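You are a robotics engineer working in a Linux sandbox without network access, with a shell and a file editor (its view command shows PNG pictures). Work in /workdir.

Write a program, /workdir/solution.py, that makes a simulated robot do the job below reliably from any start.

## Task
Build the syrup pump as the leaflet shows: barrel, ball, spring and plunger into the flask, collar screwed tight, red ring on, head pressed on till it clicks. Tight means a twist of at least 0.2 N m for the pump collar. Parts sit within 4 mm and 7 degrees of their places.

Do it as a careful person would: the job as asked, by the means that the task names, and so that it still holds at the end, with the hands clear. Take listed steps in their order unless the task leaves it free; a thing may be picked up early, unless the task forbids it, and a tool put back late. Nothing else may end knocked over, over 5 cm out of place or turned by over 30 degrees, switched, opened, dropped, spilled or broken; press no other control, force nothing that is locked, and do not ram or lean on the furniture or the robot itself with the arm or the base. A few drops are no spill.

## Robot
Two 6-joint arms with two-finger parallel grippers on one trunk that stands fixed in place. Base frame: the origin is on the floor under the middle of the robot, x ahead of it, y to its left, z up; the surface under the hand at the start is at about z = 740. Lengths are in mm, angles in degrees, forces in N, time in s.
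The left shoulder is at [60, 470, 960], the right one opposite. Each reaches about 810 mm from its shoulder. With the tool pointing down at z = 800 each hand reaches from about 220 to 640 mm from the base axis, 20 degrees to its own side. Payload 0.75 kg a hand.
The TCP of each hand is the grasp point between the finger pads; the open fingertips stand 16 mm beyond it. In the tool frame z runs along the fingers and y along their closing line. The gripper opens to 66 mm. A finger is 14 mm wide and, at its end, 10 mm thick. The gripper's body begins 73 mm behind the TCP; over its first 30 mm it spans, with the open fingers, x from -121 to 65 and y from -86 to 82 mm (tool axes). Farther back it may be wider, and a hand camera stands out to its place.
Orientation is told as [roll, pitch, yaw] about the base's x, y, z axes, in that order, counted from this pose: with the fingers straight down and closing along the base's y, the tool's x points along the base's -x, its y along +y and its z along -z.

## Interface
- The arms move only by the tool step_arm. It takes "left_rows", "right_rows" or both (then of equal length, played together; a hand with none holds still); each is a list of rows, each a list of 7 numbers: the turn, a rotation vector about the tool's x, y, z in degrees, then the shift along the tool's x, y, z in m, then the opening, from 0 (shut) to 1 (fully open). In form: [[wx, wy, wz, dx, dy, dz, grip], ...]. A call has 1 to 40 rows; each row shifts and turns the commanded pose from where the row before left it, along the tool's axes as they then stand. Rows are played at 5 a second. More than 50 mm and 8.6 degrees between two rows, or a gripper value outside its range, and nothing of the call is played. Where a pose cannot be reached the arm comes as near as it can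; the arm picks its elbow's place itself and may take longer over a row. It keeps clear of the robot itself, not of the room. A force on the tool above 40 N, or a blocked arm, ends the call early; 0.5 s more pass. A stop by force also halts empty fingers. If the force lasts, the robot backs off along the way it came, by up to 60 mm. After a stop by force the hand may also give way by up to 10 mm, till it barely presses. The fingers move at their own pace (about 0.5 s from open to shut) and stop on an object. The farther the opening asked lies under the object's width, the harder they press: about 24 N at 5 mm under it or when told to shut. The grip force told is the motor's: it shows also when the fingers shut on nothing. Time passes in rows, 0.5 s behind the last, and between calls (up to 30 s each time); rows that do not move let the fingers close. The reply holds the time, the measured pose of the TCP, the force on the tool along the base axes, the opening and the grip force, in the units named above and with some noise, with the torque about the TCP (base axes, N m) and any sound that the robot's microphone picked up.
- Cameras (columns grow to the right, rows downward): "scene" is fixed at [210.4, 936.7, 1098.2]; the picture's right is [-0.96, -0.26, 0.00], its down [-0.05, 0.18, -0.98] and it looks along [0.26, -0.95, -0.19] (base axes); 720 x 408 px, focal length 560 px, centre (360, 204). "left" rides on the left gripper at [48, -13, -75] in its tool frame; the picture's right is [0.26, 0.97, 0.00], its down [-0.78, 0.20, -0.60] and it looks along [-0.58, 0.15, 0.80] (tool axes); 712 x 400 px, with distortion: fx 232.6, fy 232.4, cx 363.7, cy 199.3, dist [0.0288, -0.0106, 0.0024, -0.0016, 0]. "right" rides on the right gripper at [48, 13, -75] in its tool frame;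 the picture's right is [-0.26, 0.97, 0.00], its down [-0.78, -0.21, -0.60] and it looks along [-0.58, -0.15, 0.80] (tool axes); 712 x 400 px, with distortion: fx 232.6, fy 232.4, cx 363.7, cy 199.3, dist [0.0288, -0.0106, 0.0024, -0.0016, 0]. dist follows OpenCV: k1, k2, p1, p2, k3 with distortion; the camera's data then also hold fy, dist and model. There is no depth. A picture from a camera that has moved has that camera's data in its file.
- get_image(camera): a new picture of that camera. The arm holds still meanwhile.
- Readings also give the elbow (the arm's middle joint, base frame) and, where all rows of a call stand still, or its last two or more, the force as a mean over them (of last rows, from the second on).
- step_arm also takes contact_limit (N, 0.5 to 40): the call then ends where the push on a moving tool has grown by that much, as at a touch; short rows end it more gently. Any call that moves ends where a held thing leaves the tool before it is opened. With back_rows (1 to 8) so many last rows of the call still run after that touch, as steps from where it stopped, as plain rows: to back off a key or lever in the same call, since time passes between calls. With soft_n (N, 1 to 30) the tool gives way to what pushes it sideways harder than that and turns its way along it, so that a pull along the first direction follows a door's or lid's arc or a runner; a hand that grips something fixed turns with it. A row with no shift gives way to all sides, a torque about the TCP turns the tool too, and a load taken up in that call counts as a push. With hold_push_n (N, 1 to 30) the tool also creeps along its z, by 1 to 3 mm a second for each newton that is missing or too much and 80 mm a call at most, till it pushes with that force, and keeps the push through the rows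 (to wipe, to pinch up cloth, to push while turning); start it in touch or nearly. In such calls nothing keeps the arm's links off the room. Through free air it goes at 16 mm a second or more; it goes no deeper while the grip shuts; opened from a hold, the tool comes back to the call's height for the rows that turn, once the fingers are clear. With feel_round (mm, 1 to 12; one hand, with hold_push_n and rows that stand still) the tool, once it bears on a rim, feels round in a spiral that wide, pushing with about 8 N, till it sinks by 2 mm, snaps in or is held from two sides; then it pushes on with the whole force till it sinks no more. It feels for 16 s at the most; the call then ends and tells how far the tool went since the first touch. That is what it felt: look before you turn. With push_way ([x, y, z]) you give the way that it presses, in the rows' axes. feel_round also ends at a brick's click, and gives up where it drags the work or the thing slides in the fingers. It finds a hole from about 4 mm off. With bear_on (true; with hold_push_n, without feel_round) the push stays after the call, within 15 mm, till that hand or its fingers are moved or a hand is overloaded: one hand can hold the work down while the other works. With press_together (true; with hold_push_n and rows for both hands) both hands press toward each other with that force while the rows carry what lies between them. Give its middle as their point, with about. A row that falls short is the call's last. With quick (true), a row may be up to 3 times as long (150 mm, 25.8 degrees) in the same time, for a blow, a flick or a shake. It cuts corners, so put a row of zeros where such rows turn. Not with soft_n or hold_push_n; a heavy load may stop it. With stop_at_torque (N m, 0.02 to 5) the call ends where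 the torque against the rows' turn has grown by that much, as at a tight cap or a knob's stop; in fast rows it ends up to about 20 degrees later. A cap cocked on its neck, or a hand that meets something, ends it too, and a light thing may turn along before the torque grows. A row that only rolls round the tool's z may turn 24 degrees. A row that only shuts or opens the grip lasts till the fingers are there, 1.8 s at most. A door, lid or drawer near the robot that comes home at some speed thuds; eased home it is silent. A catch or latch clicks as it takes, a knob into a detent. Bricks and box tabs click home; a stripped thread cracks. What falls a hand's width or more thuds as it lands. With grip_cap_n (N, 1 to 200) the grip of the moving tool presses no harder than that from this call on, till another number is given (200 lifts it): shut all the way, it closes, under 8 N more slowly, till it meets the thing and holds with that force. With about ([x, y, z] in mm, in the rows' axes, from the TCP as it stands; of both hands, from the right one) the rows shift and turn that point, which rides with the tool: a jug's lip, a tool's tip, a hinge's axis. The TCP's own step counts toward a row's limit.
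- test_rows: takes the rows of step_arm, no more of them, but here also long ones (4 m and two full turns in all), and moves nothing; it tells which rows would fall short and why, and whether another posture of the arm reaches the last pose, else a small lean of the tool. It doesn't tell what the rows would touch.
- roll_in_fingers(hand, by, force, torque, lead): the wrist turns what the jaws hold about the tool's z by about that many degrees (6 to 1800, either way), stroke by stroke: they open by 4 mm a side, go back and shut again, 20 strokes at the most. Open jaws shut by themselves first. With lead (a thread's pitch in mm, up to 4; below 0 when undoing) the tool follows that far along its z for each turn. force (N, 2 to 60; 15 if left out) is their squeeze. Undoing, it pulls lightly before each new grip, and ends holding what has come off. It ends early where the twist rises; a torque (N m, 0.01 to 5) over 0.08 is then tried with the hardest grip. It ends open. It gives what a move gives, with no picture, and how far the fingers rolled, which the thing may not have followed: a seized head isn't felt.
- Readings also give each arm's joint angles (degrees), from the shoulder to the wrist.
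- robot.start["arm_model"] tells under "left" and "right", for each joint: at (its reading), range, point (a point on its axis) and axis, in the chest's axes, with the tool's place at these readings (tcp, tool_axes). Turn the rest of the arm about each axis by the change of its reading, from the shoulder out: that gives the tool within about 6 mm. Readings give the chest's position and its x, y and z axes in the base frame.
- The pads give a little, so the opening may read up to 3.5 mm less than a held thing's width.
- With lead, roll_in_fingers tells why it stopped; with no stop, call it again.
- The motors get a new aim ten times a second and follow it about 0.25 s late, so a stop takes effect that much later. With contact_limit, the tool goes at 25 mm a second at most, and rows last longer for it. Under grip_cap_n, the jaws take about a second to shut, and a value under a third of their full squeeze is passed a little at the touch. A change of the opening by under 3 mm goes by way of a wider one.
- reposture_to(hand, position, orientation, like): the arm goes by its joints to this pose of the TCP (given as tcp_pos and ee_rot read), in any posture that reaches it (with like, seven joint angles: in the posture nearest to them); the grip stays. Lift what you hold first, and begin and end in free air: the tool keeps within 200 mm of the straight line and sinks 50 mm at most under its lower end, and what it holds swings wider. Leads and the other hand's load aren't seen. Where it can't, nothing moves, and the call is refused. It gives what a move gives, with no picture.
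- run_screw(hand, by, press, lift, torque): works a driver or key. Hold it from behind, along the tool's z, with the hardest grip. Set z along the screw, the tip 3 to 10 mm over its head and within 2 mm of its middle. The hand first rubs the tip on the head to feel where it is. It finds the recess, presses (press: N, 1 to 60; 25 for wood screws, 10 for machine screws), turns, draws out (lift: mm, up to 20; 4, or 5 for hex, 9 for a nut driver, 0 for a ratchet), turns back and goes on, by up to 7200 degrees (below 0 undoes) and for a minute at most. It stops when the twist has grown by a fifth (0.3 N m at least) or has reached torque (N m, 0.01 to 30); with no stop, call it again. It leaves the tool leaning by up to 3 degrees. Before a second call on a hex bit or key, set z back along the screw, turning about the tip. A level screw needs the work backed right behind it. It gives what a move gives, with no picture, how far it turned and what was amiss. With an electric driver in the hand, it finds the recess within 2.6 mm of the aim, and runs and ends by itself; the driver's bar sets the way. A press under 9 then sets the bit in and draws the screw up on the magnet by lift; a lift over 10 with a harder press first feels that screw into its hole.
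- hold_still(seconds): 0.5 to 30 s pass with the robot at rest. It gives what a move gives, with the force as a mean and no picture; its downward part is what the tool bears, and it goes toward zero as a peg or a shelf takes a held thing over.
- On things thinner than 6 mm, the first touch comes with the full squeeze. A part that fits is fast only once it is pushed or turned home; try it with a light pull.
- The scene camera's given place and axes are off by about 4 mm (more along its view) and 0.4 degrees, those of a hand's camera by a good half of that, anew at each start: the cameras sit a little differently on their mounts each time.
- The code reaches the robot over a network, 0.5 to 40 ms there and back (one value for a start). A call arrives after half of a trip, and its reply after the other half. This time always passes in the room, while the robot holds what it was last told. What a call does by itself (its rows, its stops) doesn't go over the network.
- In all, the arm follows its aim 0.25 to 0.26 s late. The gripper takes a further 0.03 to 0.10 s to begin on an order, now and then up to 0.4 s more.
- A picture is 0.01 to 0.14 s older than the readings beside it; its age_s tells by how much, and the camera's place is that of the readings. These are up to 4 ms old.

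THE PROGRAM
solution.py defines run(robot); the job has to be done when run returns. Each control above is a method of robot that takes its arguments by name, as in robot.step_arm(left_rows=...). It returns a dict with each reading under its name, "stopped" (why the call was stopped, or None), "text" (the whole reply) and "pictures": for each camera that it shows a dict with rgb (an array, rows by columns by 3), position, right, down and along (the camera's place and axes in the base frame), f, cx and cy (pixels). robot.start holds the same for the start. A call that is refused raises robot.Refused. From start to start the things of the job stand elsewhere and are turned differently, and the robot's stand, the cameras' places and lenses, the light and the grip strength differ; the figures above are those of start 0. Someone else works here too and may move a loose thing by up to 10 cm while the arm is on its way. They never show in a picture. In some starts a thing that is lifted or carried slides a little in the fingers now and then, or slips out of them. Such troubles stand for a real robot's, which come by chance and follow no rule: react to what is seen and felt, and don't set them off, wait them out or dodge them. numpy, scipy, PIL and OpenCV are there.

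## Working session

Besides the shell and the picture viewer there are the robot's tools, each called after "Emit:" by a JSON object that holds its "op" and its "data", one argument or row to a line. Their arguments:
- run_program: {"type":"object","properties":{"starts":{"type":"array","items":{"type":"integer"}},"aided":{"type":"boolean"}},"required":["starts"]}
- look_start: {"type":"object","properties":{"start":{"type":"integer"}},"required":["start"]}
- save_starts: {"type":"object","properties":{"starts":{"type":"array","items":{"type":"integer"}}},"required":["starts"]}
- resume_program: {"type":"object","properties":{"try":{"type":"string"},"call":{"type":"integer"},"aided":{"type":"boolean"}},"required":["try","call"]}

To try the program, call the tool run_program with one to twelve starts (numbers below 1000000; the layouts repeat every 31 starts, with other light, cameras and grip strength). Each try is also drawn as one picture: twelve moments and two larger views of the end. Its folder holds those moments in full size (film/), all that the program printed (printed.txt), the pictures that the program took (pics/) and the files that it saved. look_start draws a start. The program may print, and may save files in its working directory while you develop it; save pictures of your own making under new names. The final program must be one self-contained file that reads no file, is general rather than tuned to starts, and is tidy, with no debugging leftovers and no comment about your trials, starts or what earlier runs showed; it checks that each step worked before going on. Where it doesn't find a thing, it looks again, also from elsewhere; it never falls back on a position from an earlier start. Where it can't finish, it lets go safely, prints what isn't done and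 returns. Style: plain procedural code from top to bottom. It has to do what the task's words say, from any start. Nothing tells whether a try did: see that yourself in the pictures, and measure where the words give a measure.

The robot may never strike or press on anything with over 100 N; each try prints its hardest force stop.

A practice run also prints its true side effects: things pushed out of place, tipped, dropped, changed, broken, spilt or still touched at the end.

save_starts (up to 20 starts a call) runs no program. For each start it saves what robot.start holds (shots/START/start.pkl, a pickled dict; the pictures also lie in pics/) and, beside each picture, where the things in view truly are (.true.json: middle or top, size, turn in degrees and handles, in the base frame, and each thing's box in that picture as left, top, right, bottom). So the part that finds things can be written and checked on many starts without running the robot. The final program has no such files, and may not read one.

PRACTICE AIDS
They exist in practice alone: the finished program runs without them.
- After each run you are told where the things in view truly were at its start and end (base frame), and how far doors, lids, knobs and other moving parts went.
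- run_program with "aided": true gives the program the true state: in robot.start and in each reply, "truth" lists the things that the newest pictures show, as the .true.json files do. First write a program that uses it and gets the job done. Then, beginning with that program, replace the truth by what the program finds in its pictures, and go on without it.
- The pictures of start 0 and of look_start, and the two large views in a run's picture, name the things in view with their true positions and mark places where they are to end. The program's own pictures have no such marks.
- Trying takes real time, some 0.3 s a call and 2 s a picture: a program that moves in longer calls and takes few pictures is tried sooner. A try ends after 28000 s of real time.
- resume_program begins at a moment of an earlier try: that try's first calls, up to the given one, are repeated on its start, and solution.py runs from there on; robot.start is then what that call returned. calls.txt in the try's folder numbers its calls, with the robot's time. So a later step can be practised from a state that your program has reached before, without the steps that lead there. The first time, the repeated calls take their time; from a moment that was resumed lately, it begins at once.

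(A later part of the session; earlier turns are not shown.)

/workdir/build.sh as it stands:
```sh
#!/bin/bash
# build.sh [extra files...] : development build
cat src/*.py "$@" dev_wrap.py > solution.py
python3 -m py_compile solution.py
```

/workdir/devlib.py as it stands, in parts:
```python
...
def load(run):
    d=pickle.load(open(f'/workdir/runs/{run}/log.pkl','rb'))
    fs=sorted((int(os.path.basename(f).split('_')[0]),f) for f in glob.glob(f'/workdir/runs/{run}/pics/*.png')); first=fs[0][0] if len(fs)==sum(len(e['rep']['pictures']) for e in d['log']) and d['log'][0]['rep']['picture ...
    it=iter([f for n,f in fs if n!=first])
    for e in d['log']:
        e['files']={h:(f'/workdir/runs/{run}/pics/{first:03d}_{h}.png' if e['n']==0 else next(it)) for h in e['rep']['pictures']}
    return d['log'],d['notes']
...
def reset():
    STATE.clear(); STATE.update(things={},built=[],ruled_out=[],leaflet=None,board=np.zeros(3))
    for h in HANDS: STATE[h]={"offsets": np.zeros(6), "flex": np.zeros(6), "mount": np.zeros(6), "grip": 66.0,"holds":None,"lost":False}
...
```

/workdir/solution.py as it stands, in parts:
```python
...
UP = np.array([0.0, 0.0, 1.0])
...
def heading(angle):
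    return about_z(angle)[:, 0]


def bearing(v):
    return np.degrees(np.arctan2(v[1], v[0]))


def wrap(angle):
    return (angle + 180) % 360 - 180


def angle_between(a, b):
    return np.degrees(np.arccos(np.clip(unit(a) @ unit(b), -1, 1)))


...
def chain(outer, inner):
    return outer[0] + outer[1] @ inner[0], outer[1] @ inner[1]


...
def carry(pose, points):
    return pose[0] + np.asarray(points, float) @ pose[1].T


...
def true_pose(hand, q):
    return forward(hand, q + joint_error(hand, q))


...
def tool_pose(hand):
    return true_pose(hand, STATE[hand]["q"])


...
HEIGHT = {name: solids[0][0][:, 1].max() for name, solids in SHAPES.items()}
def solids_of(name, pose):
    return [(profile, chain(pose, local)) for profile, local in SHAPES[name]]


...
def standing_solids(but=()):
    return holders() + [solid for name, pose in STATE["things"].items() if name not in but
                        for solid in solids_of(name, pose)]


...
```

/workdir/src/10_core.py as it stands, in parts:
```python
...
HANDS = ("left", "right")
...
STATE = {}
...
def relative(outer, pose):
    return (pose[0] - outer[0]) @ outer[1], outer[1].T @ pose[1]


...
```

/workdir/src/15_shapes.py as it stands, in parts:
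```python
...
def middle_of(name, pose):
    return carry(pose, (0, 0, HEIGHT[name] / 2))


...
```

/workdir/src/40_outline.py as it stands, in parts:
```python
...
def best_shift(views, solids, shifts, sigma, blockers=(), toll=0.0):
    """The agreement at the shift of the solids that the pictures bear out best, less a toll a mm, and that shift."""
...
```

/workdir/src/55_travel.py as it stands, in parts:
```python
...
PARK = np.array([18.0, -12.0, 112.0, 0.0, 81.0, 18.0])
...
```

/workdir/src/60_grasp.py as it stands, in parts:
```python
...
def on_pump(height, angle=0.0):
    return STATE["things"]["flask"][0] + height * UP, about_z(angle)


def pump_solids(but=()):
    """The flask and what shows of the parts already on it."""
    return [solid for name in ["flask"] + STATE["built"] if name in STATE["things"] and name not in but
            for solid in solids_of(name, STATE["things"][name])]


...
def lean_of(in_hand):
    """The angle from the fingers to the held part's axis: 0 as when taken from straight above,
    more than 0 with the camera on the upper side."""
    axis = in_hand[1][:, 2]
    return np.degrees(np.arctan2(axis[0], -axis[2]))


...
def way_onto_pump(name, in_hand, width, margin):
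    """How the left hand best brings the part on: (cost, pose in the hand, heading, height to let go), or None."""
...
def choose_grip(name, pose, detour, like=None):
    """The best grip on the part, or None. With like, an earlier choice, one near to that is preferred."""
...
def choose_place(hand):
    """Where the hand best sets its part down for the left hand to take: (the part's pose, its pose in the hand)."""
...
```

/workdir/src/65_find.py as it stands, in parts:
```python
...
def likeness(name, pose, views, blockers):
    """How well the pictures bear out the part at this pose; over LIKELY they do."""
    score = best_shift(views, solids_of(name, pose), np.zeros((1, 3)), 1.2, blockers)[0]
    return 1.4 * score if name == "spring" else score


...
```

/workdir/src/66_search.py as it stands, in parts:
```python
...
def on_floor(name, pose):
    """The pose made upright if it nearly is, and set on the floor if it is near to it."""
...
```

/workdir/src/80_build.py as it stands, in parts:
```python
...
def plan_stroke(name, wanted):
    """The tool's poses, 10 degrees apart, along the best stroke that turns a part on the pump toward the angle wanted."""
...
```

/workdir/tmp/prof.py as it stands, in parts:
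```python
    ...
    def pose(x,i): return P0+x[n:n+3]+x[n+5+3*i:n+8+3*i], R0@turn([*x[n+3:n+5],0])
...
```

```bash
cd /workdir; cat src/70_handle.py src/80_build.py; cat devlib.py
```

```text
# ---------------------------------------------------------------- taking and setting down

def grips(hand, width):
    """Whether the fingers are shut on something of this width."""
    return width - 4.5 < STATE[hand]["width"] < width + 3


def squared_up(in_hand, height):
    """The part's pose in the hand once the fingers have centred it between them."""
    axis = in_hand[1][:, 2]
    pose = nudged(in_hand, np.r_[0, 0, 0, np.degrees(np.cross(axis, unit(axis * [1, 0, 1])))], height)
    return moved(pose, -carry(pose, (0, 0, height)) * [0, 1, 0])


def take(name, detour):
    """Has a close look at the part and picks it up, with whichever hand does it better."""
    things = STATE["things"]
    grip = choose_grip(name, things[name], detour)
    for _ in range(3):
        if grip is None:
            raise Trouble(f"there is no way to grip the {name}")
        hand, looked_from = grip["hand"], grip["tool"]
        park(OTHER[hand])
        set_grip(hand, FULL_OPEN)
        views = two_looks(hand, moved(looked_from, 45 * UP), solids_of(name, things[name]), standing_solids(but=(name,)))
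        pose = sight_part(name, views)
        grip = choose_grip(name, things[name], detour, grip)
        if grip and grip["hand"] == hand and np.linalg.norm(grip["tool"][0] - looked_from[0]) < 30 \
                and np.trace(grip["tool"][1].T @ looked_from[1]) > 2.6:
            break
    else:
        raise Trouble(f"the {name} won't hold still for a grip")
    if grip["gap"] < 1.5:
        raise Trouble(f"there is no room for the fingers at the {name}")
    arm, (height, width) = STATE[hand], grip["pinch"]
    reach_in(hand, moved(grip["tool"], pose[0] - things[name][0]), grip["opening"])
    in_hand = squared_up(relative(tool_pose(hand), pose), height)
    set_grip(hand, 0)
    if not grips(hand, width):
        set_grip(hand, grip["opening"])
        raise Trouble(f"the fingers missed the {name}")
    del things[name]
    STATE["ruled_out"].clear()
    arm.update(holds=name, in_hand=in_hand, pinch=grip["pinch"])
    move_straight(hand, moved(tool_pose(hand), 22 * UP), 4)
    back_off(hand)
    sight_load(hand, [look(hand)])


def let_go(hand, pose):
    """Opens the fingers on a part that is to stay at this pose, and backs off."""
    arm = STATE[hand]
    STATE["things"][arm["holds"]], arm["holds"] = pose, None
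    set_grip(hand, arm["pinch"][1] + 12)
    back_off(hand)


def put_down(hand):
    """Sets the held part down where the left hand can take it well."""
    arm = STATE[hand]
    park(OTHER[hand])
    name, (pose, in_hand) = arm["holds"], choose_place(hand)
    hold_as(hand, in_hand)
    travel(hand, joints_for(hand, *tool_for(moved(pose, 25 * UP), in_hand)))
    sight_load(hand, [look(hand)])
    if np.trace(arm["in_hand"][1].T @ in_hand[1]) < 2.95:
        raise Trouble(f"the {name} has turned in the fingers")
    tool = tool_for(pose, arm["in_hand"])
    move_straight(hand, moved(tool, 7 * UP), 4)
    settle(hand, moved(tool, 7 * UP), level=1.5, height=2, tries=3)
    for depth in (2, 5, 8, 11):
        move_straight(hand, moved(tool, -depth * UP), 1.2)
        if tool_pose(hand)[0][2] > tool[0][2] - depth + 2.5:
            break
    play(hand, [bearing_down(hand, arm["q"], 0)])
    if not grips(hand, arm["pinch"][1]) or tool_pose(hand)[0][2] > tool[0][2] + 7:
        raise Trouble(f"the {name} did not come down on the table")
    let_go(hand, pose)


def hold_as(hand, in_hand):
    """Takes another of the poses that come to the same for the held part."""
    arm = STATE[hand]
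    pinched = carry(arm["in_hand"], (0, 0, arm["pinch"][0]))
    arm["in_hand"], arm["pinch"] = in_hand, ((pinched - in_hand[0]) @ in_hand[1][:, 2], arm["pinch"][1])


def regain():
    """After a mishap: notes what has left the fingers, and takes both hands into free air."""
    for hand in HANDS:
        arm = STATE[hand]
        name = arm["holds"]
        if name and not grips(hand, arm["pinch"][1]):
            print(f"the {name} has slipped out of the fingers")
            place, arm["holds"] = middle_of(name, chain(tool_pose(hand), arm["in_hand"])), None
            lose_sight_of(name, place)
            if np.linalg.norm((place - on_pump(0)[0])[:2]) < 12:
                STATE["things"][name], STATE["unchecked"] = on_pump(SEAT[name]), [name]
        if not arm["holds"] and arm["grip"] == 0:
            set_grip(hand, arm["width"] + 14)
        try:
            back_off(hand)
        except Trouble as trouble:
            print(trouble)


# ---------------------------------------------------------------- building the pump

ORDER = ("barrel", "ball", "spring", "plunger", "collar", "ring", "head")
PITCH = 4.0

# The narrow passes on a part's way down: the height on the part that leads, and the height on the pump that it meets.
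PASSES = {"barrel": ((0, 150), (64, 150)), "ball": (), "spring": ((0, 153),), "plunger": ((0, 153),),
          "collar": ((17, None), (0, 153)), "ring": ((0, None),), "head": ((0, None),)}
PROBES = np.vstack([np.zeros((2, 3)), 2.0 * circle(6)[[0, 3, 1, 4, 2, 5]]])


def centre_line(height):
    """The point at this height on the line that the next part has to follow."""
    point = on_pump(height)[0]
    if "plunger" not in STATE["built"]:
        return point
    foot, axes = STATE["things"]["plunger"]
    return foot + axes[:, 2] * (point[2] - foot[2]) / axes[2, 2]


def put_on(name, plan):
    """Lowers the part in the left hand into or onto the pump, and lets go of it there."""
    arm = STATE["left"]
    _, in_hand, angle, _ = plan
    hold_as("left", in_hand)
    park("right")
    look_at_pump(tool_for(on_pump(ENTRY[name] + 18, angle), in_hand))
    end = let_go_height(name, arm["in_hand"], arm["pinch"][1])
    if end is None or reachable("left", tool_for(on_pump(ENTRY[name] + 12, angle), arm["in_hand"])) is None:
        raise Trouble(f"the {name} has shifted in the fingers")
    aside = PROBES[STATE["probes"] % len(PROBES)]

    def lower(height, lead, step, offset=0.0):
        """Brings the part's lower end to this height, with the point lead above it on the centre line."""
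        tool = tool_for((centre_line(height + lead) + offset - lead * UP, about_z(angle)), arm["in_hand"])
        move_straight("left", tool, step)
        return tool

    def is_blocked(height):
        return chain(tool_pose("left"), arm["in_hand"])[0][2] > on_pump(height)[0][2] + 3.6

    travel("left", joints_for("left", *tool_for((centre_line(ENTRY[name] + 14), about_z(angle)), arm["in_hand"])))
    blocked = False
    for lead, height in PASSES[name]:
        height = (height or STATE["things"]["plunger"][0][2] + HEIGHT["plunger"] - on_pump(0)[0][2]) - lead
        settle("left", lower(height + 3.5, lead, 3, aside), carry(arm["in_hand"], (0, 0, lead)), 0.6)
        lower(max(height - 8, end), lead, 1.5, aside)
        blocked = is_blocked(max(height - 8, end))
        if blocked:
            break
    if not blocked:
        if name == "ball":
            settle("left", lower(end + 2, 6, 3), middle_of(name, arm["in_hand"]), 0.8)
        lower(end, 0, 2.5)
        blocked = is_blocked(end)
    if not blocked:
        sight_load("left", [look("left")])
    if blocked or is_blocked(end + 1.5) or not grips("left", arm["pinch"][1]):
        STATE["probes"] += 1
        raise Trouble(f"the {name} did not go on")
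    STATE["unchecked"] = [name]
    held = chain(tool_pose("left"), arm["in_hand"])
    let_go("left", on_pump(end, bearing(held[1][:, 0])) if name in ("collar", "head") else on_pump(SEAT[name]))


def is_on(name):
    """Looks whether the part that was let go over the pump has got where it should. If not, notes where it is."""
    things, seat = STATE["things"], on_pump(SEAT[name])
    set_grip("left", FULL_OPEN)
    if name == "ball":
        seen, pose = ball_is_in(), seat
    else:
        views = look_at_pump(moved(tool_pose("left"), 5 * UP))
        seat = on_pump(SEAT[name])
        seen, pose = sight_on_pump(name, views) if name != "spring" else (True, seat)
    STATE["unchecked"] = []
    if not seen:
        lose_sight_of(name, seat[0])
        return False
    high = pose[0][2] - seat[0][2]
    if -4 < high < {"collar": 12, "head": 8}.get(name, 3.5) and np.linalg.norm((pose[0] - seat[0])[:2]) < 4 \
            and angle_between(pose[1][:, 2], UP) < 7:
        things[name] = on_pump(SEAT[name] + high * (name in ("collar", "head")), bearing(pose[1][:, 0]))
        return True
    things[name] = pose
    return False


def add_part(name):
    """Gets the part onto the pump, starting over from wherever a mishap leaves it."""
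    STATE["probes"], detour = 0, 6.0
    for _ in range(24):
        try:
            hand = next((hand for hand in HANDS if STATE[hand]["holds"]), None)
            plan = hand == "left" and way_onto_pump(name, STATE[hand]["in_hand"], STATE[hand]["pinch"][1], 2)
            if plan:
                put_on(name, plan)
            elif hand:
                put_down(hand)
                detour += 6
            elif STATE["unchecked"]:
                if is_on(name):
                    STATE["built"].append(name)
                    if name in ("ball", "spring"):
                        del STATE["things"][name]
                    return
                print(f"the {name} is not in its place")
            elif name in STATE["things"]:
                take(name, detour)
            else:
                search(name)
        except Trouble as trouble:
            print(trouble)
            regain()
    raise Hopeless(f"the {name} could not be put on")


def plan_stroke(name, wanted):
    """The tool's poses, 10 degrees apart, along the best stroke that turns a part on the pump toward the angle wanted."""
    pose, way = STATE["things"][name], 1 if wanted > 0 else -1
    pinched, steps = pose[0] + {"collar": 14, "head": 22}[name] * UP, int(np.ceil(abs(wanted) / 10))
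    strokes = []
    for lean in (0, 7, -7, 14, -14, 24, -24):
        frames = [about_z(way * angle) @ about_y(180 - lean) for angle in range(0, 360, 10)]
        tools = [(pinched - 9 * axes[:, 2], axes) for axes in frames]
        postures = [reachable("left", tool, 3) for tool in tools]
        for first in range(36):
            if postures[first] is None or name == "head" and abs(frames[first][:, 1] @ pose[1][:, 0]) > 0.6:
                continue
            last = first
            while last - first < steps and postures[(last + 1) % 36] is not None \
                    and abs(postures[(last + 1) % 36] - postures[last % 36]).max() < 30:
                last += 1
            cost = 10 * (1 - (last - first) / max(steps, 1)) + abs(lean) / 5 + posture_cost(postures[first]) / 3
            strokes.append((cost, [tools[k % 36] for k in range(first, last + 1)]))
    for _, stroke in cheapest_first(strokes)[:30]:
        if is_clear("left", [joints_for("left", *tool) for tool in stroke[::3]], FULL_OPEN, standing_solids(), None, 2, 2) \
                and way_out("left", stroke[0], FULL_OPEN, standing_solids())[0] > 2:
            return stroke
    raise Trouble(f"the {name} is out of reach for turning")


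def sight_for_turning(name, wanted):
    """Looks at the part on the pump from where the hand will grip it. Returns how high it is above its seat."""
    tool = plan_stroke(name, wanted)[0]
    park("right")
    set_grip("left", FULL_OPEN)
    STATE["built"].remove(name)
    STATE["unchecked"] = [name]
    try:
        seen, pose = sight_on_pump(name, look_at_pump(moved(tool, way_out("left", tool, FULL_OPEN, standing_solids())[1])))
    finally:
        STATE["built"].append(name)
        STATE["unchecked"] = []
    if not seen:
        raise Trouble(f"the {name} is not to be seen on the pump")
    STATE["things"][name] = middle_of(name, pose) - HEIGHT[name] / 2 * UP, about_z(bearing(pose[1][:, 0]))
    return STATE["things"][name][0][2] - on_pump(SEAT[name])[0][2]


def grip_for_turning(name, tool):
    reach_in("left", tool, FULL_OPEN)
    set_grip("left", 0)
    if not grips("left", PINCHES[name][0][1]):
        set_grip("left", FULL_OPEN)
        raise Trouble(f"the fingers missed the {name}")


def release():
    play("left", [bearing_down("left", STATE["left"]["q"], 0)])
    set_grip("left", FULL_OPEN)
    back_off("left")


def screw_stroke(press, idle):
    """Turns the collar on by one stroke. Returns the twist that it took beyond the idle torque at the hardest."""
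    stroke = plan_stroke("collar", -330)
    grip_for_turning("collar", stroke[0])
    sag, twists = tool_pose("left")[0][2] - stroke[0][0][2], [0.0] * 3
    for step, tool in enumerate(stroke):
        q = joints_for("left", *moved(tool, (sag - PITCH * step / 36) * UP))
        if play("left", [bearing_down("left", q, press)] * (1 if step else 2)):
            raise Trouble("the hand was stopped while it turned the collar")
        torque = STATE["reply"]["left_torque"][2]
        if 0 < step and len(idle) < 25:
            idle.append(torque)
        twists.append(torque - np.median(idle) if len(idle) > 5 else 0)
        if twists[-1] > 0.34 or min(twists[-2:]) > 0.26 or min(twists[-4:]) > 0.15:
            break
    release()
    return max(twists)


def tighten():
    """Screws the collar down till it is on its seat and has taken a firm twist."""
    idle, twist, press = [], 0.0, 6.0
    for _ in range(24):
        try:
            high = sight_for_turning("collar", -330)
            if twist > 0.24 and high < 2.5:
                return
            twist = screw_stroke(press, idle)
        except Trouble as trouble:
            print(trouble)
            regain()
    raise Hopeless("the collar could not be screwed tight")


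def press_home():
    """Presses the gripped head down, harder and harder, till it clicks."""
    tool = tool_pose("left")
    for force in range(4, 23, 3):
        here = np.r_[tool[0][:2], tool_pose("left")[0][2]], tool[1]
        if play("left", [bearing_down("left", joints_for("left", *here), force)] * 2):
            raise Trouble("the hand was stopped while it pressed the head")
        if STATE["reply"].get("heard"):
            play("left", [bearing_down("left", STATE["left"]["q"], force)] * 2)
            return True
    return False


def finish_head():
    """Turns the spout over the label and presses the head on till it clicks."""
    presses, clicked, STATE["label"] = 0, False, None
    for _ in range(12):
        try:
            if STATE["label"] is None:
                STATE["label"] = find_label()
            high = sight_for_turning("head", wrap(STATE["label"] - bearing(STATE["things"]["head"][1][:, 0])))
            off = wrap(STATE["label"] - bearing(STATE["things"]["head"][1][:, 0]))
            if abs(off) < 3.5 and high < 2 and (clicked or presses > 1):
                return
            stroke = plan_stroke("head", off)
            grip_for_turning("head", stroke[0])
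            angle = np.sign(off) * min(abs(off), 10 * (len(stroke) - 1))
            start, axis = tool_pose("left"), STATE["things"]["head"][0]
            path = [(axis + about_z(a) @ (start[0] - axis), about_z(a) @ start[1])
                    for a in np.linspace(0, angle, int(abs(angle) / 6) + 2)[1:]]
            if follow("left", [joints_for("left", *tool) for tool in path]):
                raise Trouble("the hand was stopped while it turned the head")
            STATE["things"]["head"] = axis, about_z(angle) @ STATE["things"]["head"][1]
            if angle == off and not (clicked and high < 2):
                clicked, presses = press_home() or clicked, presses + 1
            release()
        except Trouble as trouble:
            print(trouble)
            regain()
    raise Hopeless("the head could not be pressed home with its spout over the label")


def stand_down():
    """Sets down what is still held and takes both hands clear."""
    for hand in HANDS:
        for _ in range(3):
            try:
                if STATE[hand]["holds"]:
                    put_down(hand)
                park(hand)
                break
            except Trouble as trouble:
                print(trouble)
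                regain()


def run(robot):
    begin(robot)
    done = []
    try:
        first_look()
        for name in ORDER:
            add_part(name)
            if name == "collar":
                tighten()
            if name == "head":
                finish_head()
            done.append(name)
            print(f"the {name} is in place")
    except (Trouble, Hopeless, robot.Refused) as trouble:
        print(f"Not done: {', '.join(name for name in ORDER if name not in done)}, because {trouble}")
        regain()
    stand_down()
import glob, pickle, os, sys
for _f in sorted(glob.glob('/workdir/src/*.py')): exec(compile(open(_f).read(),_f,'exec'))
np.set_printoptions(precision=2,suppress=True,linewidth=200)
def load(run):
    d=pickle.load(open(f'/workdir/runs/{run}/log.pkl','rb'))
    fs=sorted((int(os.path.basename(f).split('_')[0]),f) for f in glob.glob(f'/workdir/runs/{run}/pics/*.png')); first=fs[0][0] if len(fs)==sum(len(e['rep']['pictures']) for e in d['log']) and d['log'][0]['rep']['pictures'] else -1
    it=iter([f for n,f in fs if n!=first])
    for e in d['log']:
        e['files']={h:(f'/workdir/runs/{run}/pics/{first:03d}_{h}.png' if e['n']==0 else next(it)) for h in e['rep']['pictures']}
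    return d['log'],d['notes']
def getpic(run,e,h):
    p=dict(e['rep']['pictures'][h]); p['rgb']=cv2.imread(e['files'][h])[...,::-1].copy(); return p
def reset():
    STATE.clear(); STATE.update(things={},built=[],ruled_out=[],leaflet=None,board=np.zeros(3))
    for h in HANDS: STATE[h]={"offsets": np.zeros(6), "flex": np.zeros(6), "mount": np.zeros(6), "grip": 66.0,"holds":None,"lost":False}
def views_of(run,only=None,cal=False):
    L,_=load(run); reset(); out=[]
    for e in L:
        if 'left_tcp_pos' in e['rep']: take_reply(e['rep'])
        for h in e['rep']['pictures']:
            if h in HANDS and (only is None or e['n'] in only):
                if cal and e['cal']:
                    for g in HANDS: STATE[g].update({k:e['cal'][g][k] for k in('offsets','flex','mount')})
                v=make_view(h,getpic(run,e,h)); v['n']=e['n']; out.append(v)
    return out
def truths(run):
    T={}
    for e in load(run)[0]:
        for t in e['rep'].get('truth') or []: T[t['name'].split()[-1]]=t
    return T
def show(ims,cols,path='/workdir/tmp/a.png',gamma=.75):
    ims=[np.dstack([i]*3) if i.ndim==2 else i for i in ims]; H=max(i.shape[0] for i in ims); W=max(i.shape[1] for i in ims)
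    ims=[np.pad(i,((0,H-i.shape[0]),(0,W-i.shape[1]),(0,0))) for i in ims]
    while len(ims)%cols: ims.append(np.zeros_like(ims[0]))
    a=np.vstack([np.hstack(ims[k:k+cols]) for k in range(0,len(ims),cols)])
    cv2.imwrite(path,(255*(np.clip(a,0,255)/255.)**gamma).astype(np.uint8)[...,::-1])
def calibrated(run):
    V=views_of(run,only=range(50))
    for h in HANDS: calibrate_mount(h,[v for v in V if v['hand']==h and v['width']>20])
    V=V[2:]
    for v in V: v['pose']=camera_pose(v['hand'],v['q'])
    m=calibrate_joints(V); return V,m
def overlay(v,solids,size=None,zoom=None,blockers=(),centre=None,out=400,text=''):
    pts,_=edges_seen(v,solids,blockers); allp=project(v,surface_points(solids,8))
    u=np.round((allp.min(0)+allp.max(0))/2 if centre is None else project(v,centre)); s=int(size or min(np.ptp(allp,axis=0).max()*1.2+14,400)); z=out/s
    im=cv2.warpAffine(whitened(v)*200,np.array([[z,0,out/2-z*u[0]],[0,z,out/2-z*u[1]]]),(out,out),flags=cv2.INTER_CUBIC)
    for q in project(v,pts): cv2.circle(im,tuple(np.round(((q-u)*z+out/2)*8).astype(int).tolist()),6,(0,255,0),-1,shift=3)
    im=im[::-1,::-1].copy(); cv2.putText(im,f"{v.get('n','')} {text}",(3,14),0,.5,(255,255,0),1); return im
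def run_of(st): return os.path.basename(sorted(glob.glob(f'/workdir/runs/*_start{st}'))[-1])
def x_pose(t,B=None,b=None):
    name=t['name'].split()[-1]; c=np.array(t['centre'],float); d=0
    if b is not None:
        d=B[2]-wrap(b['yaw']+90); c=np.r_[B[:2],0]+about_z(d)@(c-[*b['centre'][:2],0])
    if name=='leaflet': return np.r_[c[:2],740]-101*heading(t['yaw']+90+d),about_z(t['yaw']+90+d)
    R=about_z(t['yaw']-90+d)@about_y(t['tilt'] if name!='ball' else 0)
    return c-R@[19.5*(name=='head'),0,HEIGHT[name]/2],R
def survey_data(st):
    """calibrated survey views and true poses in the believed frame"""
    f=f'/workdir/tmp/ds/{st}.pkl'; run=os.path.basename(sorted(glob.glob(f'/workdir/runs/*_start{st}'))[0])
    if not os.path.exists(f):
        V,m=calibrated(run); os.makedirs('/workdir/tmp/ds',exist_ok=True)
        pickle.dump({k:v for k,v in STATE.items() if k!='reply'},open(f,'wb'))
    V=views_of(run,only=range(50))[2:]; STATE.update(pickle.load(open(f,'rb'))); [STATE[h].update(holds=None,lost=False) for h in HANDS]
    for v in V: v['pose']=camera_pose(v['hand'],v['q'])
    T=truths(run); STATE['things']={}
    return V,{n:x_pose(T[n],STATE['board'],T['board']) for n in T if n in SHAPES or n=='leaflet'}
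```

```bash
cd /workdir; grep -n "^def reachable" src/*.py; python3 -m pyflakes --version 2>&1 | head -1; cat tmp/f1.py; cat tmp/notes.py; cat tmp/calls.py; ls runs | tail -5; ls tmp/ds | head -80
```

```text
src/50_room.py:106:def reachable(hand, pose, margin=0.0):
src/55_travel.py:8:def reachable(hand, pose, margin=0.0):
python3.13: No module named pyflakes
from devlib import *
import time
LIKELY=-1
exec('LIKELY=-1',find_part.__globals__)
def err(name,P,Q):
    d=middle_of(name,P)-middle_of(name,Q); a=angle_between(P[1][:,2],Q[1][:,2])
    if name in('spring','ring'): a=min(a,180-a)
    if name=='head': a=np.linalg.norm(turn_of(P[1].T@Q[1]))
    return np.hypot(*d[:2]),d[2],a*(name!='ball')
for st in eval(sys.argv[1]):
    V,T=survey_data(st); V=[v for v in V if v['width']<10]; t=time.time(); R={}
    L=STATE['leaflet']=find_leaflet(V); s='%d'%st
    p=find_flask(V,SEARCH_CENTRE,SEARCH_REACH); STATE['things']['flask']=(p,np.eye(3)); s+=' %2.0f %2.0f|'%(np.linalg.norm(L[0]-T['leaflet'][0]),np.linalg.norm(p-T['flask'][0])); t1=time.time()-t
    for n in('ring','ball','collar','head','barrel','plunger','spring'):
        P=find_part(n,V,SEARCH_CENTRE,SEARCH_REACH)
        if P is None: s+=' %s none|'%n[:3]; continue
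        e=err(n,P,T[n]); STATE['things'][n]=P; R[n]=(0,0,0,P)
        s+=' %s %02.0f+%02.0f%s|'%(n[:2],STATE['score'][0]*100,STATE['score'][1]*100,' !%.0f,%.0f,%.0f'%e if e[0]>6 or abs(e[1])>4 or e[2]>7 else '')
    print(s,'%.0f %.0fs'%(t1,time.time()-t),flush=True)
    pickle.dump((R,STATE['things'],STATE['leaflet']),open(f'tmp/ds/found{st}.pkl','wb'))
from devlib import *
run=sys.argv[1]; L,N=load(run); N=[n for n in N if len(sys.argv)<5 or n[0] in sys.argv[4].split(',')]
V={v['n']:v for v in views_of(run,only=[n[1] for n in N],cal=True)}; ims=[]
for tag,n,pose,solids in N:
    v=V[n]; w=dict(v,pose=pose); w['white']=whitened(v); ims.append(overlay(w,solids,out=int(sys.argv[2]),text=tag))
show(ims,int(sys.argv[3]),gamma=.7)
from devlib import *
run=sys.argv[1]; L,N=load(run); a=int(sys.argv[2]) if len(sys.argv)>2 else 0; b=int(sys.argv[3]) if len(sys.argv)>3 else 10**6; nm=sys.argv[4].split(',') if len(sys.argv)>4 else []
for e in L:
    r=e['rep']
    if not a<=e['n']<=b or 'left_tcp_pos' not in r: continue
    h='right' if 'right_rows' in e['kw'] or e['kw'].get('hand')=='right' or e['kw'].get('camera')=='right' else 'left'
    txt=' | '.join(l for l in r['text'].split('\n') if not l.startswith(('left_','right_','chest','time','left joints','right joints')))[:200]
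    T={t['name'].split()[-1]:t for t in r.get('truth') or []}
    print(e['n'],e['name'][:6],h[0],len(e['kw'].get(h+'_rows',[])),'t%.0f'%r['time'],np.array(r[h+'_tcp_pos']),np.delete(r[h+'_joint angles'],2),'w',r[h+'_grip_width'],'F',r[h+'_ft_force'],[(n,T[n]['centre'],T[n]['tilt']) for n in nm if n in T] or '',txt if e['name']!='get_image' else '')
025_start57
025_start58
025_start59
025_start60
025_start61
31.pkl
32.pkl
33.pkl
34.pkl
35.pkl
36.pkl
37.pkl
38.pkl
39.pkl
40.pkl
41.pkl
42.pkl
43.pkl
44.pkl
45.pkl
46.pkl
47.pkl
48.pkl
49.pkl
50.pkl
51.pkl
52.pkl
53.pkl
54.pkl
55.pkl
56.pkl
57.pkl
58.pkl
59.pkl
60.pkl
61.pkl
found31.pkl
found32.pkl
found33.pkl
found34.pkl
found35.pkl
found36.pkl
found37.pkl
found38.pkl
found39.pkl
found40.pkl
found41.pkl
found42.pkl
found43.pkl
found44.pkl
found45.pkl
found46.pkl
found47.pkl
found48.pkl
found49.pkl
found50.pkl
found51.pkl
found52.pkl
found53.pkl
found54.pkl
found55.pkl
found56.pkl
found57.pkl
found58.pkl
found59.pkl
found60.pkl
found61.pkl
```

```bash
cd /workdir; python3 - <<'E'
import re
s=open('src/50_room.py').read()
i=s.index('\n\ndef reachable')
open('src/50_room.py','w').write(s[:i])
s=open('devlib.py').read()
s=s.replace("STATE.update(things={},built=[],ruled_out=[],leaflet=None,board=np.zeros(3))","STATE.update({'things':{},'built':[],'ruled_out':[],'unchecked':[],'last place':{},'leaflet':None,'board':np.zeros(3)})")
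open('devlib.py','w').write(s)
E
tail -c 300 src/50_room.py
cat > tmp/plan.py <<'E'
from devlib import *
import time
def setup(st):
    reset(); d=pickle.load(open(f'/workdir/tmp/ds/{st}.pkl','rb'))
    for h in HANDS: STATE[h].update({k:d[h][k] for k in('offsets','flex','mount')}); STATE[h].update(q=PARK.copy(),width=66.)
    STATE['board']=d['board']; R,things,L=pickle.load(open(f'/workdir/tmp/ds/found{st}.pkl','rb')); STATE['leaflet']=L
    STATE['things']={n:(on_floor(n,p) if n!='flask' else p) for n,p in things.items()}
if __name__=='__main__':
  for st in eval(sys.argv[1]):
    setup(st); s=f'L{st%31:02d} '; t0=time.time(); T=STATE['things']
    for n in ORDER:
        t=time.time(); detour=6; s+=f'| {n[:3]} '
        for k in range(4):
            g=choose_grip(n,T[n],detour)
            if g is None: s+='NONE '; break
            h=g['hand']; ih=relative(g['tool'],T[n]); plan=h=='left' and way_onto_pump(n,ih,g['pinch'][1],2)
            s+=f"{h[0]}c{g['cost']:.0f}g{g['gap']:.0f}{'!' if g['gap']<1.5 else ''} "
            if plan: s+=f'l{lean_of(plan[1]):.0f} '; break
            del T[n]; STATE[h].update(holds=n,in_hand=ih,pinch=g['pinch'])
            try: T[n]=choose_place(h)[0]
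            except Trouble as e: s+='NOPLACE '; STATE[h]['holds']=None; break
            STATE[h]['holds']=None; detour+=6
        T[n]=on_pump(SEAT[n]+8*(n=='collar')); STATE['built'].append(n)
        if n in('ball','spring'): del T[n]
        if n=='collar':
            try: s+=f"S{len(plan_stroke('collar',-330))} "
            except Trouble: s+='NOSTROKE '
        if time.time()-t>6: s+=f'({time.time()-t:.0f}s)'
    print(s,f'{time.time()-t0:.0f}s',flush=True)
E
(timeout 550 ./py tmp/plan.py 'range(31,47)' > tmp/o1.txt 2>&1 &) ; timeout 550 ./py tmp/plan.py 'range(47,62)' > tmp/o2.txt 2>&1; sleep 5; cat tmp/o1.txt tmp/o2.txt
```

```text
d, q), load)]), np.r_[radii, np.zeros(len(load))]
    stand = np.maximum(points[:, 0] - STAND_FRONT, points[:, 2] - STAND_TOP)
    room = (np.minimum(leaflet_distance(points) - 8, stand) - radii).min()
    return gap_to(solids, points, radii, min(room, 30.0)), (floor_distance(points) - radii).min()
L00 | bar lc10g12 lc3g16 l91 (7s)| bal lc2g30 l-12 | spr rc6g30 lc1g16 l-5 (6s)| plu lc6g30 l-35 | col rc6g30 lc3g16 l10 S33 | rin lc3g30 l-10 | hea rc45g-1! lc1g30 l-10  26s
L01 | bar rc9g11 lc2g25 l86 | bal rc8g16 lc2g30 l0 | spr rc6g30 lc0g30 l0 | plu rc6g30 lc0g30 l0 | col lc2g19 l-5 S32 | rin lc1g19 l-0 | hea rc6g30 lc0g30 l0  19s
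L02 | bar lc4g12 l76 | bal rc7g23 lc1g30 l0 | spr lc2g23 l-10 | plu lc4g30 l-30 | col rc7g16 lc0g30 l0 S33 | rin lc4g13 l20 | hea lc0g22 l0  11s
L03 | bar lc15g26 lc2g30 l86 (6s)| bal rc8g30 lc1g30 l0 | spr lc4g19 l-25 | plu rc10g30 lc0g30 l0 | col lc1g30 l-5 S32 | rin lc6g30 l-20 | hea lc6g30 l-35  15s
L04 | bar rc6g30 lc1g17 l86 | bal rc10g11 lc3g30 l0 | spr rc11g15 lc7g15 l80 (11s)| plu rc6g29 lc0g24 l0 | col rc7g30 lc0g16 l0 S32 | rin lc2g28 l0 | hea rc6g30 lc1g29 l0  27s
L05 | bar lc9g4 l101 | bal lc2g22 l0 | spr rc6g30 lc0g30 l0 | plu lc7g30 l-40 | col rc6g25 lc0g30 l0 S33 | rin lc2g19 l-0 | hea rc7g30 lc0g30 l0  15s
L06 | bar lc5g6 l81 | bal lc3g19 l0 | spr rc7g15 lc1g30 l-5 (7s)| plu lc7g30 l-40 | col rc6g21 lc1g30 l-5 S33 | rin lc4g30 l-27 | hea rc6g14 lc1g30 l-10  22s
L07 | bar rc12g14 lc2g30 l71 (7s)| bal lc4g12 l0 | spr rc13g18 lc5g19 l90 (9s)| plu lc4g30 l-30 | col lc4g15 l-20 S32 | rin lc2g21 l0 | hea lc0g30 l0  23s
L08 | bar rc6g30 lc1g20 l86 | bal lc3g15 l0 | spr lc3g14 l-15 | plu lc4g30 l-30 | col rc6g30 lc0g27 l0 S33 | rin lc1g30 l0 | hea lc2g30 l-15  12s
L09 | bar rc11g14 lc1g30 l86 | bal rc8g30 lc2g18 l0 | spr rc6g28 lc0g19 l0 | plu rc7g30 lc0g29 l0 | col rc8g30 lc0g25 l0 S32 | rin lc6g4 l0 | hea rc11g19 lc0g24 l0  21s
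L10 | bar lc6g11 l106 | bal lc3g18 l0 | spr rc12g12 lc5g30 l90 | plu lc5g30 l-30 | col rc8g30 lc0g30 l0 S32 | rin lc1g15 l0 | hea lc1g30 l-10  11s
L11 | bar lc13g13 lc1g30 l86 | bal rc7g19 lc1g30 l0 | spr lc2g30 l-15 | plu rc7g30 lc0g30 l0 | col lc4g30 l-20 S33 | rin lc2g16 l0 | hea rc10g23 lc1g30 l-5  13s
L12 | bar rc6g30 lc2g24 l71 | bal lc6g18 l0 | spr lc4g15 l-25 | plu lc4g30 l-30 | col rc7g30 lc0g17 l0 S32 | rin lc1g20 l0 | hea lc0g30 l-0  9s
L13 | bar lc1g23 l87 | bal lc7g23 l0 | spr lc3g30 l-20 | plu lc5g30 l-30 | col rc6g17 lc0g30 l0 S32 | rin lc2g13 l5 | hea rc6g30 lc0g30 l0  9s
L14 | bar rc15g30 lc2g27 l71 | bal lc7g10 l0 | spr rc10g30 lc6g14 l85 | plu lc5g30 l-30 | col lc0g16 l0 S32 | rin lc1g30 l0 | hea rc6g30 lc0g27 l0  13s
L15 | bar lc2g30 l77 | bal lc1g30 l0 | spr lc5g18 l-25 | plu lc5g30 l-30 | col rc6g29 lc0g27 l0 S33 | rin lc1g17 l0 | hea rc15g22 lc0g30 l0  6s
L16 | bar rc7g30 lc2g16 l81 | bal lc6g21 l0 | spr rc6g16 lc0g26 l0 | plu rc6g30 lc0g30 l0 | col rc6g16 lc0g25 l0 S33 | rin lc3g19 l-10 | hea lc2g30 l-15  17s
L17 | bar rc6g30 lc1g30 l86 | bal lc1g14 l0 | spr rc10g30 lc6g25 l90 (7s)| plu lc5g30 l-30 | col lc0g16 l0 S33 | rin lc1g23 l0 | hea lc5g14 l-25  15s
L18 | bar lc5g20 l106 | bal rc8g14 lc1g30 l0 | spr lc5g28 l-25 | plu lc7g30 l-40 | col rc6g16 lc0g30 l0 S32 | rin lc1g15 l0 | hea NONE  13s
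L19 | bar rc10g19 lc4g13 l81 | bal rc7g30 lc4g30 l0 | spr rc6g30 lc2g30 l-20 | plu rc6g30 lc1g29 l-10 | col lc0g19 l0 S33 | rin lc6g12 l-20 | hea rc6g30 lc0g25 l0  21s
L20 | bar rc10g19 lc1g30 l86 | bal rc7g30 lc1g30 l0 | spr rc6g30 lc1g30 l0 | plu rc7g30 lc0g30 l0 | col rc14g11 lc0g26 l0 S32 | rin lc1g19 l0 | hea lc8g16 l-40  17s
L21 | bar rc7g30 lc2g15 l91 | bal rc7g17 lc2g13 l0 | spr rc6g30 lc0g20 l0 | plu rc6g30 lc0g22 l0 | col rc10g30 lc0g19 l0 S32 | rin lc3g28 l-10 | hea lc3g18 l-15  24s
L22 | bar rc10g24 lc3g16 l101 (8s)| bal rc7g17 lc2g15 l0 | spr rc9g13 lc0g27 l0 | plu rc6g30 lc0g30 l0 | col rc6g30 lc0g17 l0 S32 | rin lc1g30 l0 | hea rc14g21 lc0g30 l0  29s
L23 | bar NONE | bal rc8g12 lc1g26 l0 | spr lc6g19 l-30 | plu rc7g30 lc0g30 l0 | col lc4g16 l-20 S32 | rin lc1g19 l0 | hea rc11g4 lc0g28 l0  18s
L24 | bar lc52g-1! lc2g24 l86 | bal lc7g12 l0 | spr lc3g15 l-20 | plu lc3g30 l-25 | col rc7g19 lc0g30 l0 S32 | rin lc1g17 l0 | hea lc1g20 l-10  14s
L25 | bar rc10g20 lc5g23 l91 (16s)| bal lc2g18 l0 | spr lc3g25 l-20 | plu lc7g30 l-40 | col rc6g30 lc0g30 l0 S33 | rin lc1g30 l0 | hea NONE  26s
L26 | bar rc7g17 lc3g13 l96 | bal rc9g12 lc2g20 l0 | spr rc6g30 lc0g14 l0 | plu rc6g30 lc0g30 l0 | col lc0g15 l-0 S32 | rin lc1g30 l0 | hea rc6g30 lc0g25 l0  17s
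L27 | bar lc12g30 lc2g30 l91 | bal rc7g30 lc2g30 l0 | spr NONE | plu rc6g30 lc0g30 l0 | col rc9g16 lc0g30 l0 S33 | rin lc1g28 l0 | hea lc0g18 l-0  11s
L28 | bar rc6g30 lc3g20 l81 | bal lc5g30 l0 | spr rc6g14 lc0g26 l0 | plu rc6g30 lc0g30 l0 | col lc0g14 l-0 S32 | rin lc1g18 l0 | hea lc1g30 l-10  11s
L29 | bar rc13g30 lc1g30 l86 | bal rc15g4 lc1g30 l0 | spr lc5g17 l-25 | plu rc10g30 lc0g30 l0 | col rc7g16 lc0g30 l0 S32 | rin lc3g30 l-5 | hea lc0g30 l0  11s
L30 | bar lc11g15 lc1g23 l86 | bal rc8g30 lc1g30 l0 | spr rc6g20 lc0g30 l0 | plu rc12g30 lc0g30 l0 | col lc5g30 l-25 S32 | rin lc13g6 l35 | hea rc6g30 lc0g30 l0  11s
```

```bash
cd /workdir; cat > dev_wrap.py <<'E'

# ---- development only
import pickle as _pickle, traceback as _tb, time as _time, copy as _copy
class _Rec:
    def __init__(s,r): s.r=r; s.start=r.start; s.Refused=r.Refused; s.log=[]; s.n=0; s.t=0; s._put('start',{},r.start)
    def _put(s,name,kw,rep):
        s.t=rep.get('time',s.t)
        d={k:v for k,v in rep.items() if k!='pictures'}; d['pictures']={c:{k:v for k,v in p.items() if k!='rgb'} for c,p in (rep.get('pictures') or {}).items()}
        s.log.append(dict(n=s.n,name=name,kw=kw,rep=d,cal={h:{k:np.copy(v) for k,v in STATE[h].items() if k in('offsets','flex','mount','command','q','width')} for h in HANDS if h in STATE}))
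        if rep.get('heard') or rep.get('stopped'): _say('!!',name,rep.get('heard'),rep.get('stopped'))
    def __getattr__(s,name):
        def f(**kw):
            s.n+=1; rep=getattr(s.r,name)(**kw); s._put(name,kw,rep); return rep
        return f
NOTES=[]; SNAPS=[]; _R=[]
def _say(*a):
    if _R: print(f'[{_R[0].n} {_R[0].t:.0f}s]',*a)
def truth(name):
    for e in _R[0].log[::-1]:
        for t in e['rep'].get('truth') or []:
            if name==t['name'].split()[-1]: return t
def _tr(name):
    t,f=truth(name),truth('flask')
    if not t or not f: return ''
    d=np.array(t['centre'],float)-f['centre']+[0,0,75]
    if name=='head': d-=19.5*heading(t['yaw']-90)
    return f"<true d{d[:2]} low {d[2]-HEIGHT[name]/2:.1f} tilt {t['tilt']} relyaw {wrap(t['yaw']-f['yaw']):.0f}>"
def _snap(tag):
    s={k:_copy.deepcopy(v) for k,v in STATE.items() if k not in('robot','reply','left','right')}
    for h in HANDS: s[h]={k:_copy.deepcopy(v) for k,v in STATE[h].items() if k!='first picture'}
    SNAPS.append((_R[0].n,tag,s))
def _note(tag,views,solids):
    for v in views: NOTES.append((tag,v.get('n'),v['pose'],solids))
def _hook(name,before=None,after=None):
    f=globals()[name]
    def g(*a,**k):
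        c=before(*a,**k) if before else None
        r=f(*a,**k)
        if after: after(r,c,*a,**k)
        return r
    globals()[name]=g
def _p(name,pose): return f"{middle_of(name,pose)} ax{pose[1][:,2]}"
def _hooks():
    T=lambda: STATE['things']
    _hook('look',None,lambda r,c,h: r.update(n=_R[0].n))
    _hook('first_look',None,lambda r,c: _say('found',{n:middle_of(n,p).round().tolist() for n,p in T().items()}))
    _hook('add_part',lambda n:(_snap('add '+n),_say('== add',n)))
    _hook('tighten',lambda:(_snap('tighten'),_say('== tighten')))
    _hook('finish_head',lambda:(_snap('finish'),_say('== finish head')))
    _hook('search',lambda n:(_snap('search '+n),_say('search',n)),lambda r,c,n:_say('  ->',_p(n,T()[n])))
    _hook('take',lambda n,d:_snap('take '+n),lambda r,c,n,d:_say('took',n,[(h,STATE[h]['width'],STATE['reply'][h+'_gripper_force']) for h in HANDS if STATE[h]['holds']]))
    _hook('choose_grip',None,lambda g,c,n,p,d,like=None: like and _say('grip',g and f"{g['hand']} cost {g['cost']:.1f} gap {g['gap']:.1f} pinch {g['pinch']} tilt {angle_between(g['tool'][1][:,2],-UP):.0f}"))
    _hook('sight_part',lambda n,V:(_snap('sight '+n),T()[n])[1],lambda r,c,n,V:(_note('part '+n,V,solids_of(n,r)),_say('sight',n,'moved',middle_of(n,r)-middle_of(n,c),'ax',r[1][:,2],'like %.2f'%likeness(n,r,V,standing_solids(but=(n,))))))
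    def ld(r,c,h,V):
        a=STATE[h]; n=a['holds']; _say('load',n,'like %.2f'%r,'d',carry(a['in_hand'],(0,0,a['pinch'][0]))-carry(c,(0,0,a['pinch'][0])),'lean %.1f>%.1f'%(lean_of(c),lean_of(a['in_hand'])),'y %.1f'%np.degrees(a['in_hand'][1][1,2]),'w',a['width'])
        _note('load '+n,V[-1:],solids_of(n,chain(true_pose(h,V[-1]['q']),a['in_hand'])))
    _hook('sight_load',lambda h,V:STATE[h]['in_hand'],ld)
    _hook('sight_pump',lambda V:(_snap('pump'),T()['flask'][0])[1],lambda r,c,V:(_note('pump',V,pump_solids()),_say('pump',r,'d',T()['flask'][0]-c,'like %.2f'%best_shift(V,pump_solids(but=('flask',)) or pump_solids(),np.zeros((1,3)),1.2,[s for n in STATE['unchecked']+['flask']*bool(STATE['built']) for s in solids_of(n,T()[n])])[0],T()['plunger'][1][:,2] if 'plunger' in STATE['built'] else '')))
    _hook('sight_on_pump',None,lambda r,c,n,V:(_note('on '+n,V,solids_of(n,r[1])),_say('on pump',n,r[0],'at',r[1][0]-T()['flask'][0],'tilt %.1f'%angle_between(r[1][1][:,2],UP),'yaw %.1f'%bearing(r[1][1][:,0]),'like %.2f'%likeness(n,r[1],V,standing_solids(but=(n,))),_tr(n))))
    _hook('ball_is_in',None,lambda r,c:_say('ball in',r,_tr('ball')))
    _hook('put_on',lambda n,p:(_snap('put '+n),_say('put on',n,'lean %.0f'%lean_of(p[1]),'angle',p[2],'end',p[3])))
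    _hook('put_down',lambda h:(_snap('down'),_say('put down',h)))
    _hook('let_go',lambda h,p:_say('let go',STATE[h]['holds'],'held at',middle_of(STATE[h]['holds'],chain(tool_pose(h),STATE[h]['in_hand']))-middle_of(STATE[h]['holds'],p),'F',STATE['reply'][h+'_ft_force']))
    _hook('settle',None,lambda r,c,*a,**k: (np.hypot(*r[:2])>1.3 or abs(r[2])>3) and _say('settle left',r))
    _hook('screw_stroke',lambda *a:_R[0].n,lambda r,c,*a:_say('stroke twist',r,'tq',' '.join('%d'%round(100*e['rep']['left_torque'][2]) for e in _R[0].log[c:] if 'left_rows' in e['kw'] and e['kw']['left_rows'][0][6]==0),'grip',max(e['rep'].get('left_gripper_force',0) for e in _R[0].log[c:])))
    _hook('find_label',None,lambda r,c:_say('label',r,'true',truth('flask') and wrap(truth('flask')['yaw']-90)))
    _hook('press_home',None,lambda r,c:_say('pressed',r,STATE['reply']['left_ft_force']))
    _hook('regain',lambda:_say('regain'))
_run=run
def run(robot):
    np.set_printoptions(precision=2,suppress=True,linewidth=200)
    r=_Rec(robot); _R[:]=[r]; NOTES.clear(); SNAPS.clear(); t=_time.process_time()
    if not globals().get('_HOOKED'): _hooks(); globals()['_HOOKED']=True
    try: (globals().get('_resume') or _run)(r)
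    except Exception: print(_tb.format_exc())
    finally:
        _say('END cpu %.0f'%(_time.process_time()-t))
        _pickle.dump(dict(log=r.log,notes=NOTES,snaps=SNAPS),open('log.pkl','wb'))
E
./build.sh && ./py -c "
import solution, symtable, builtins, ast
src=open('solution.py').read()
def walk(t):
    for s in t.get_symbols():
        if s.is_global() and s.is_referenced() and not hasattr(solution,s.get_name()) and not hasattr(builtins,s.get_name()): print('undefined',s.get_name(),t.get_name())
    for c in t.get_children(): walk(c)
walk(symtable.symtable(src,'s','exec'))
"
```

```text
undefined a top
undefined name top
undefined solids top
undefined y top
undefined x top
undefined z top
```

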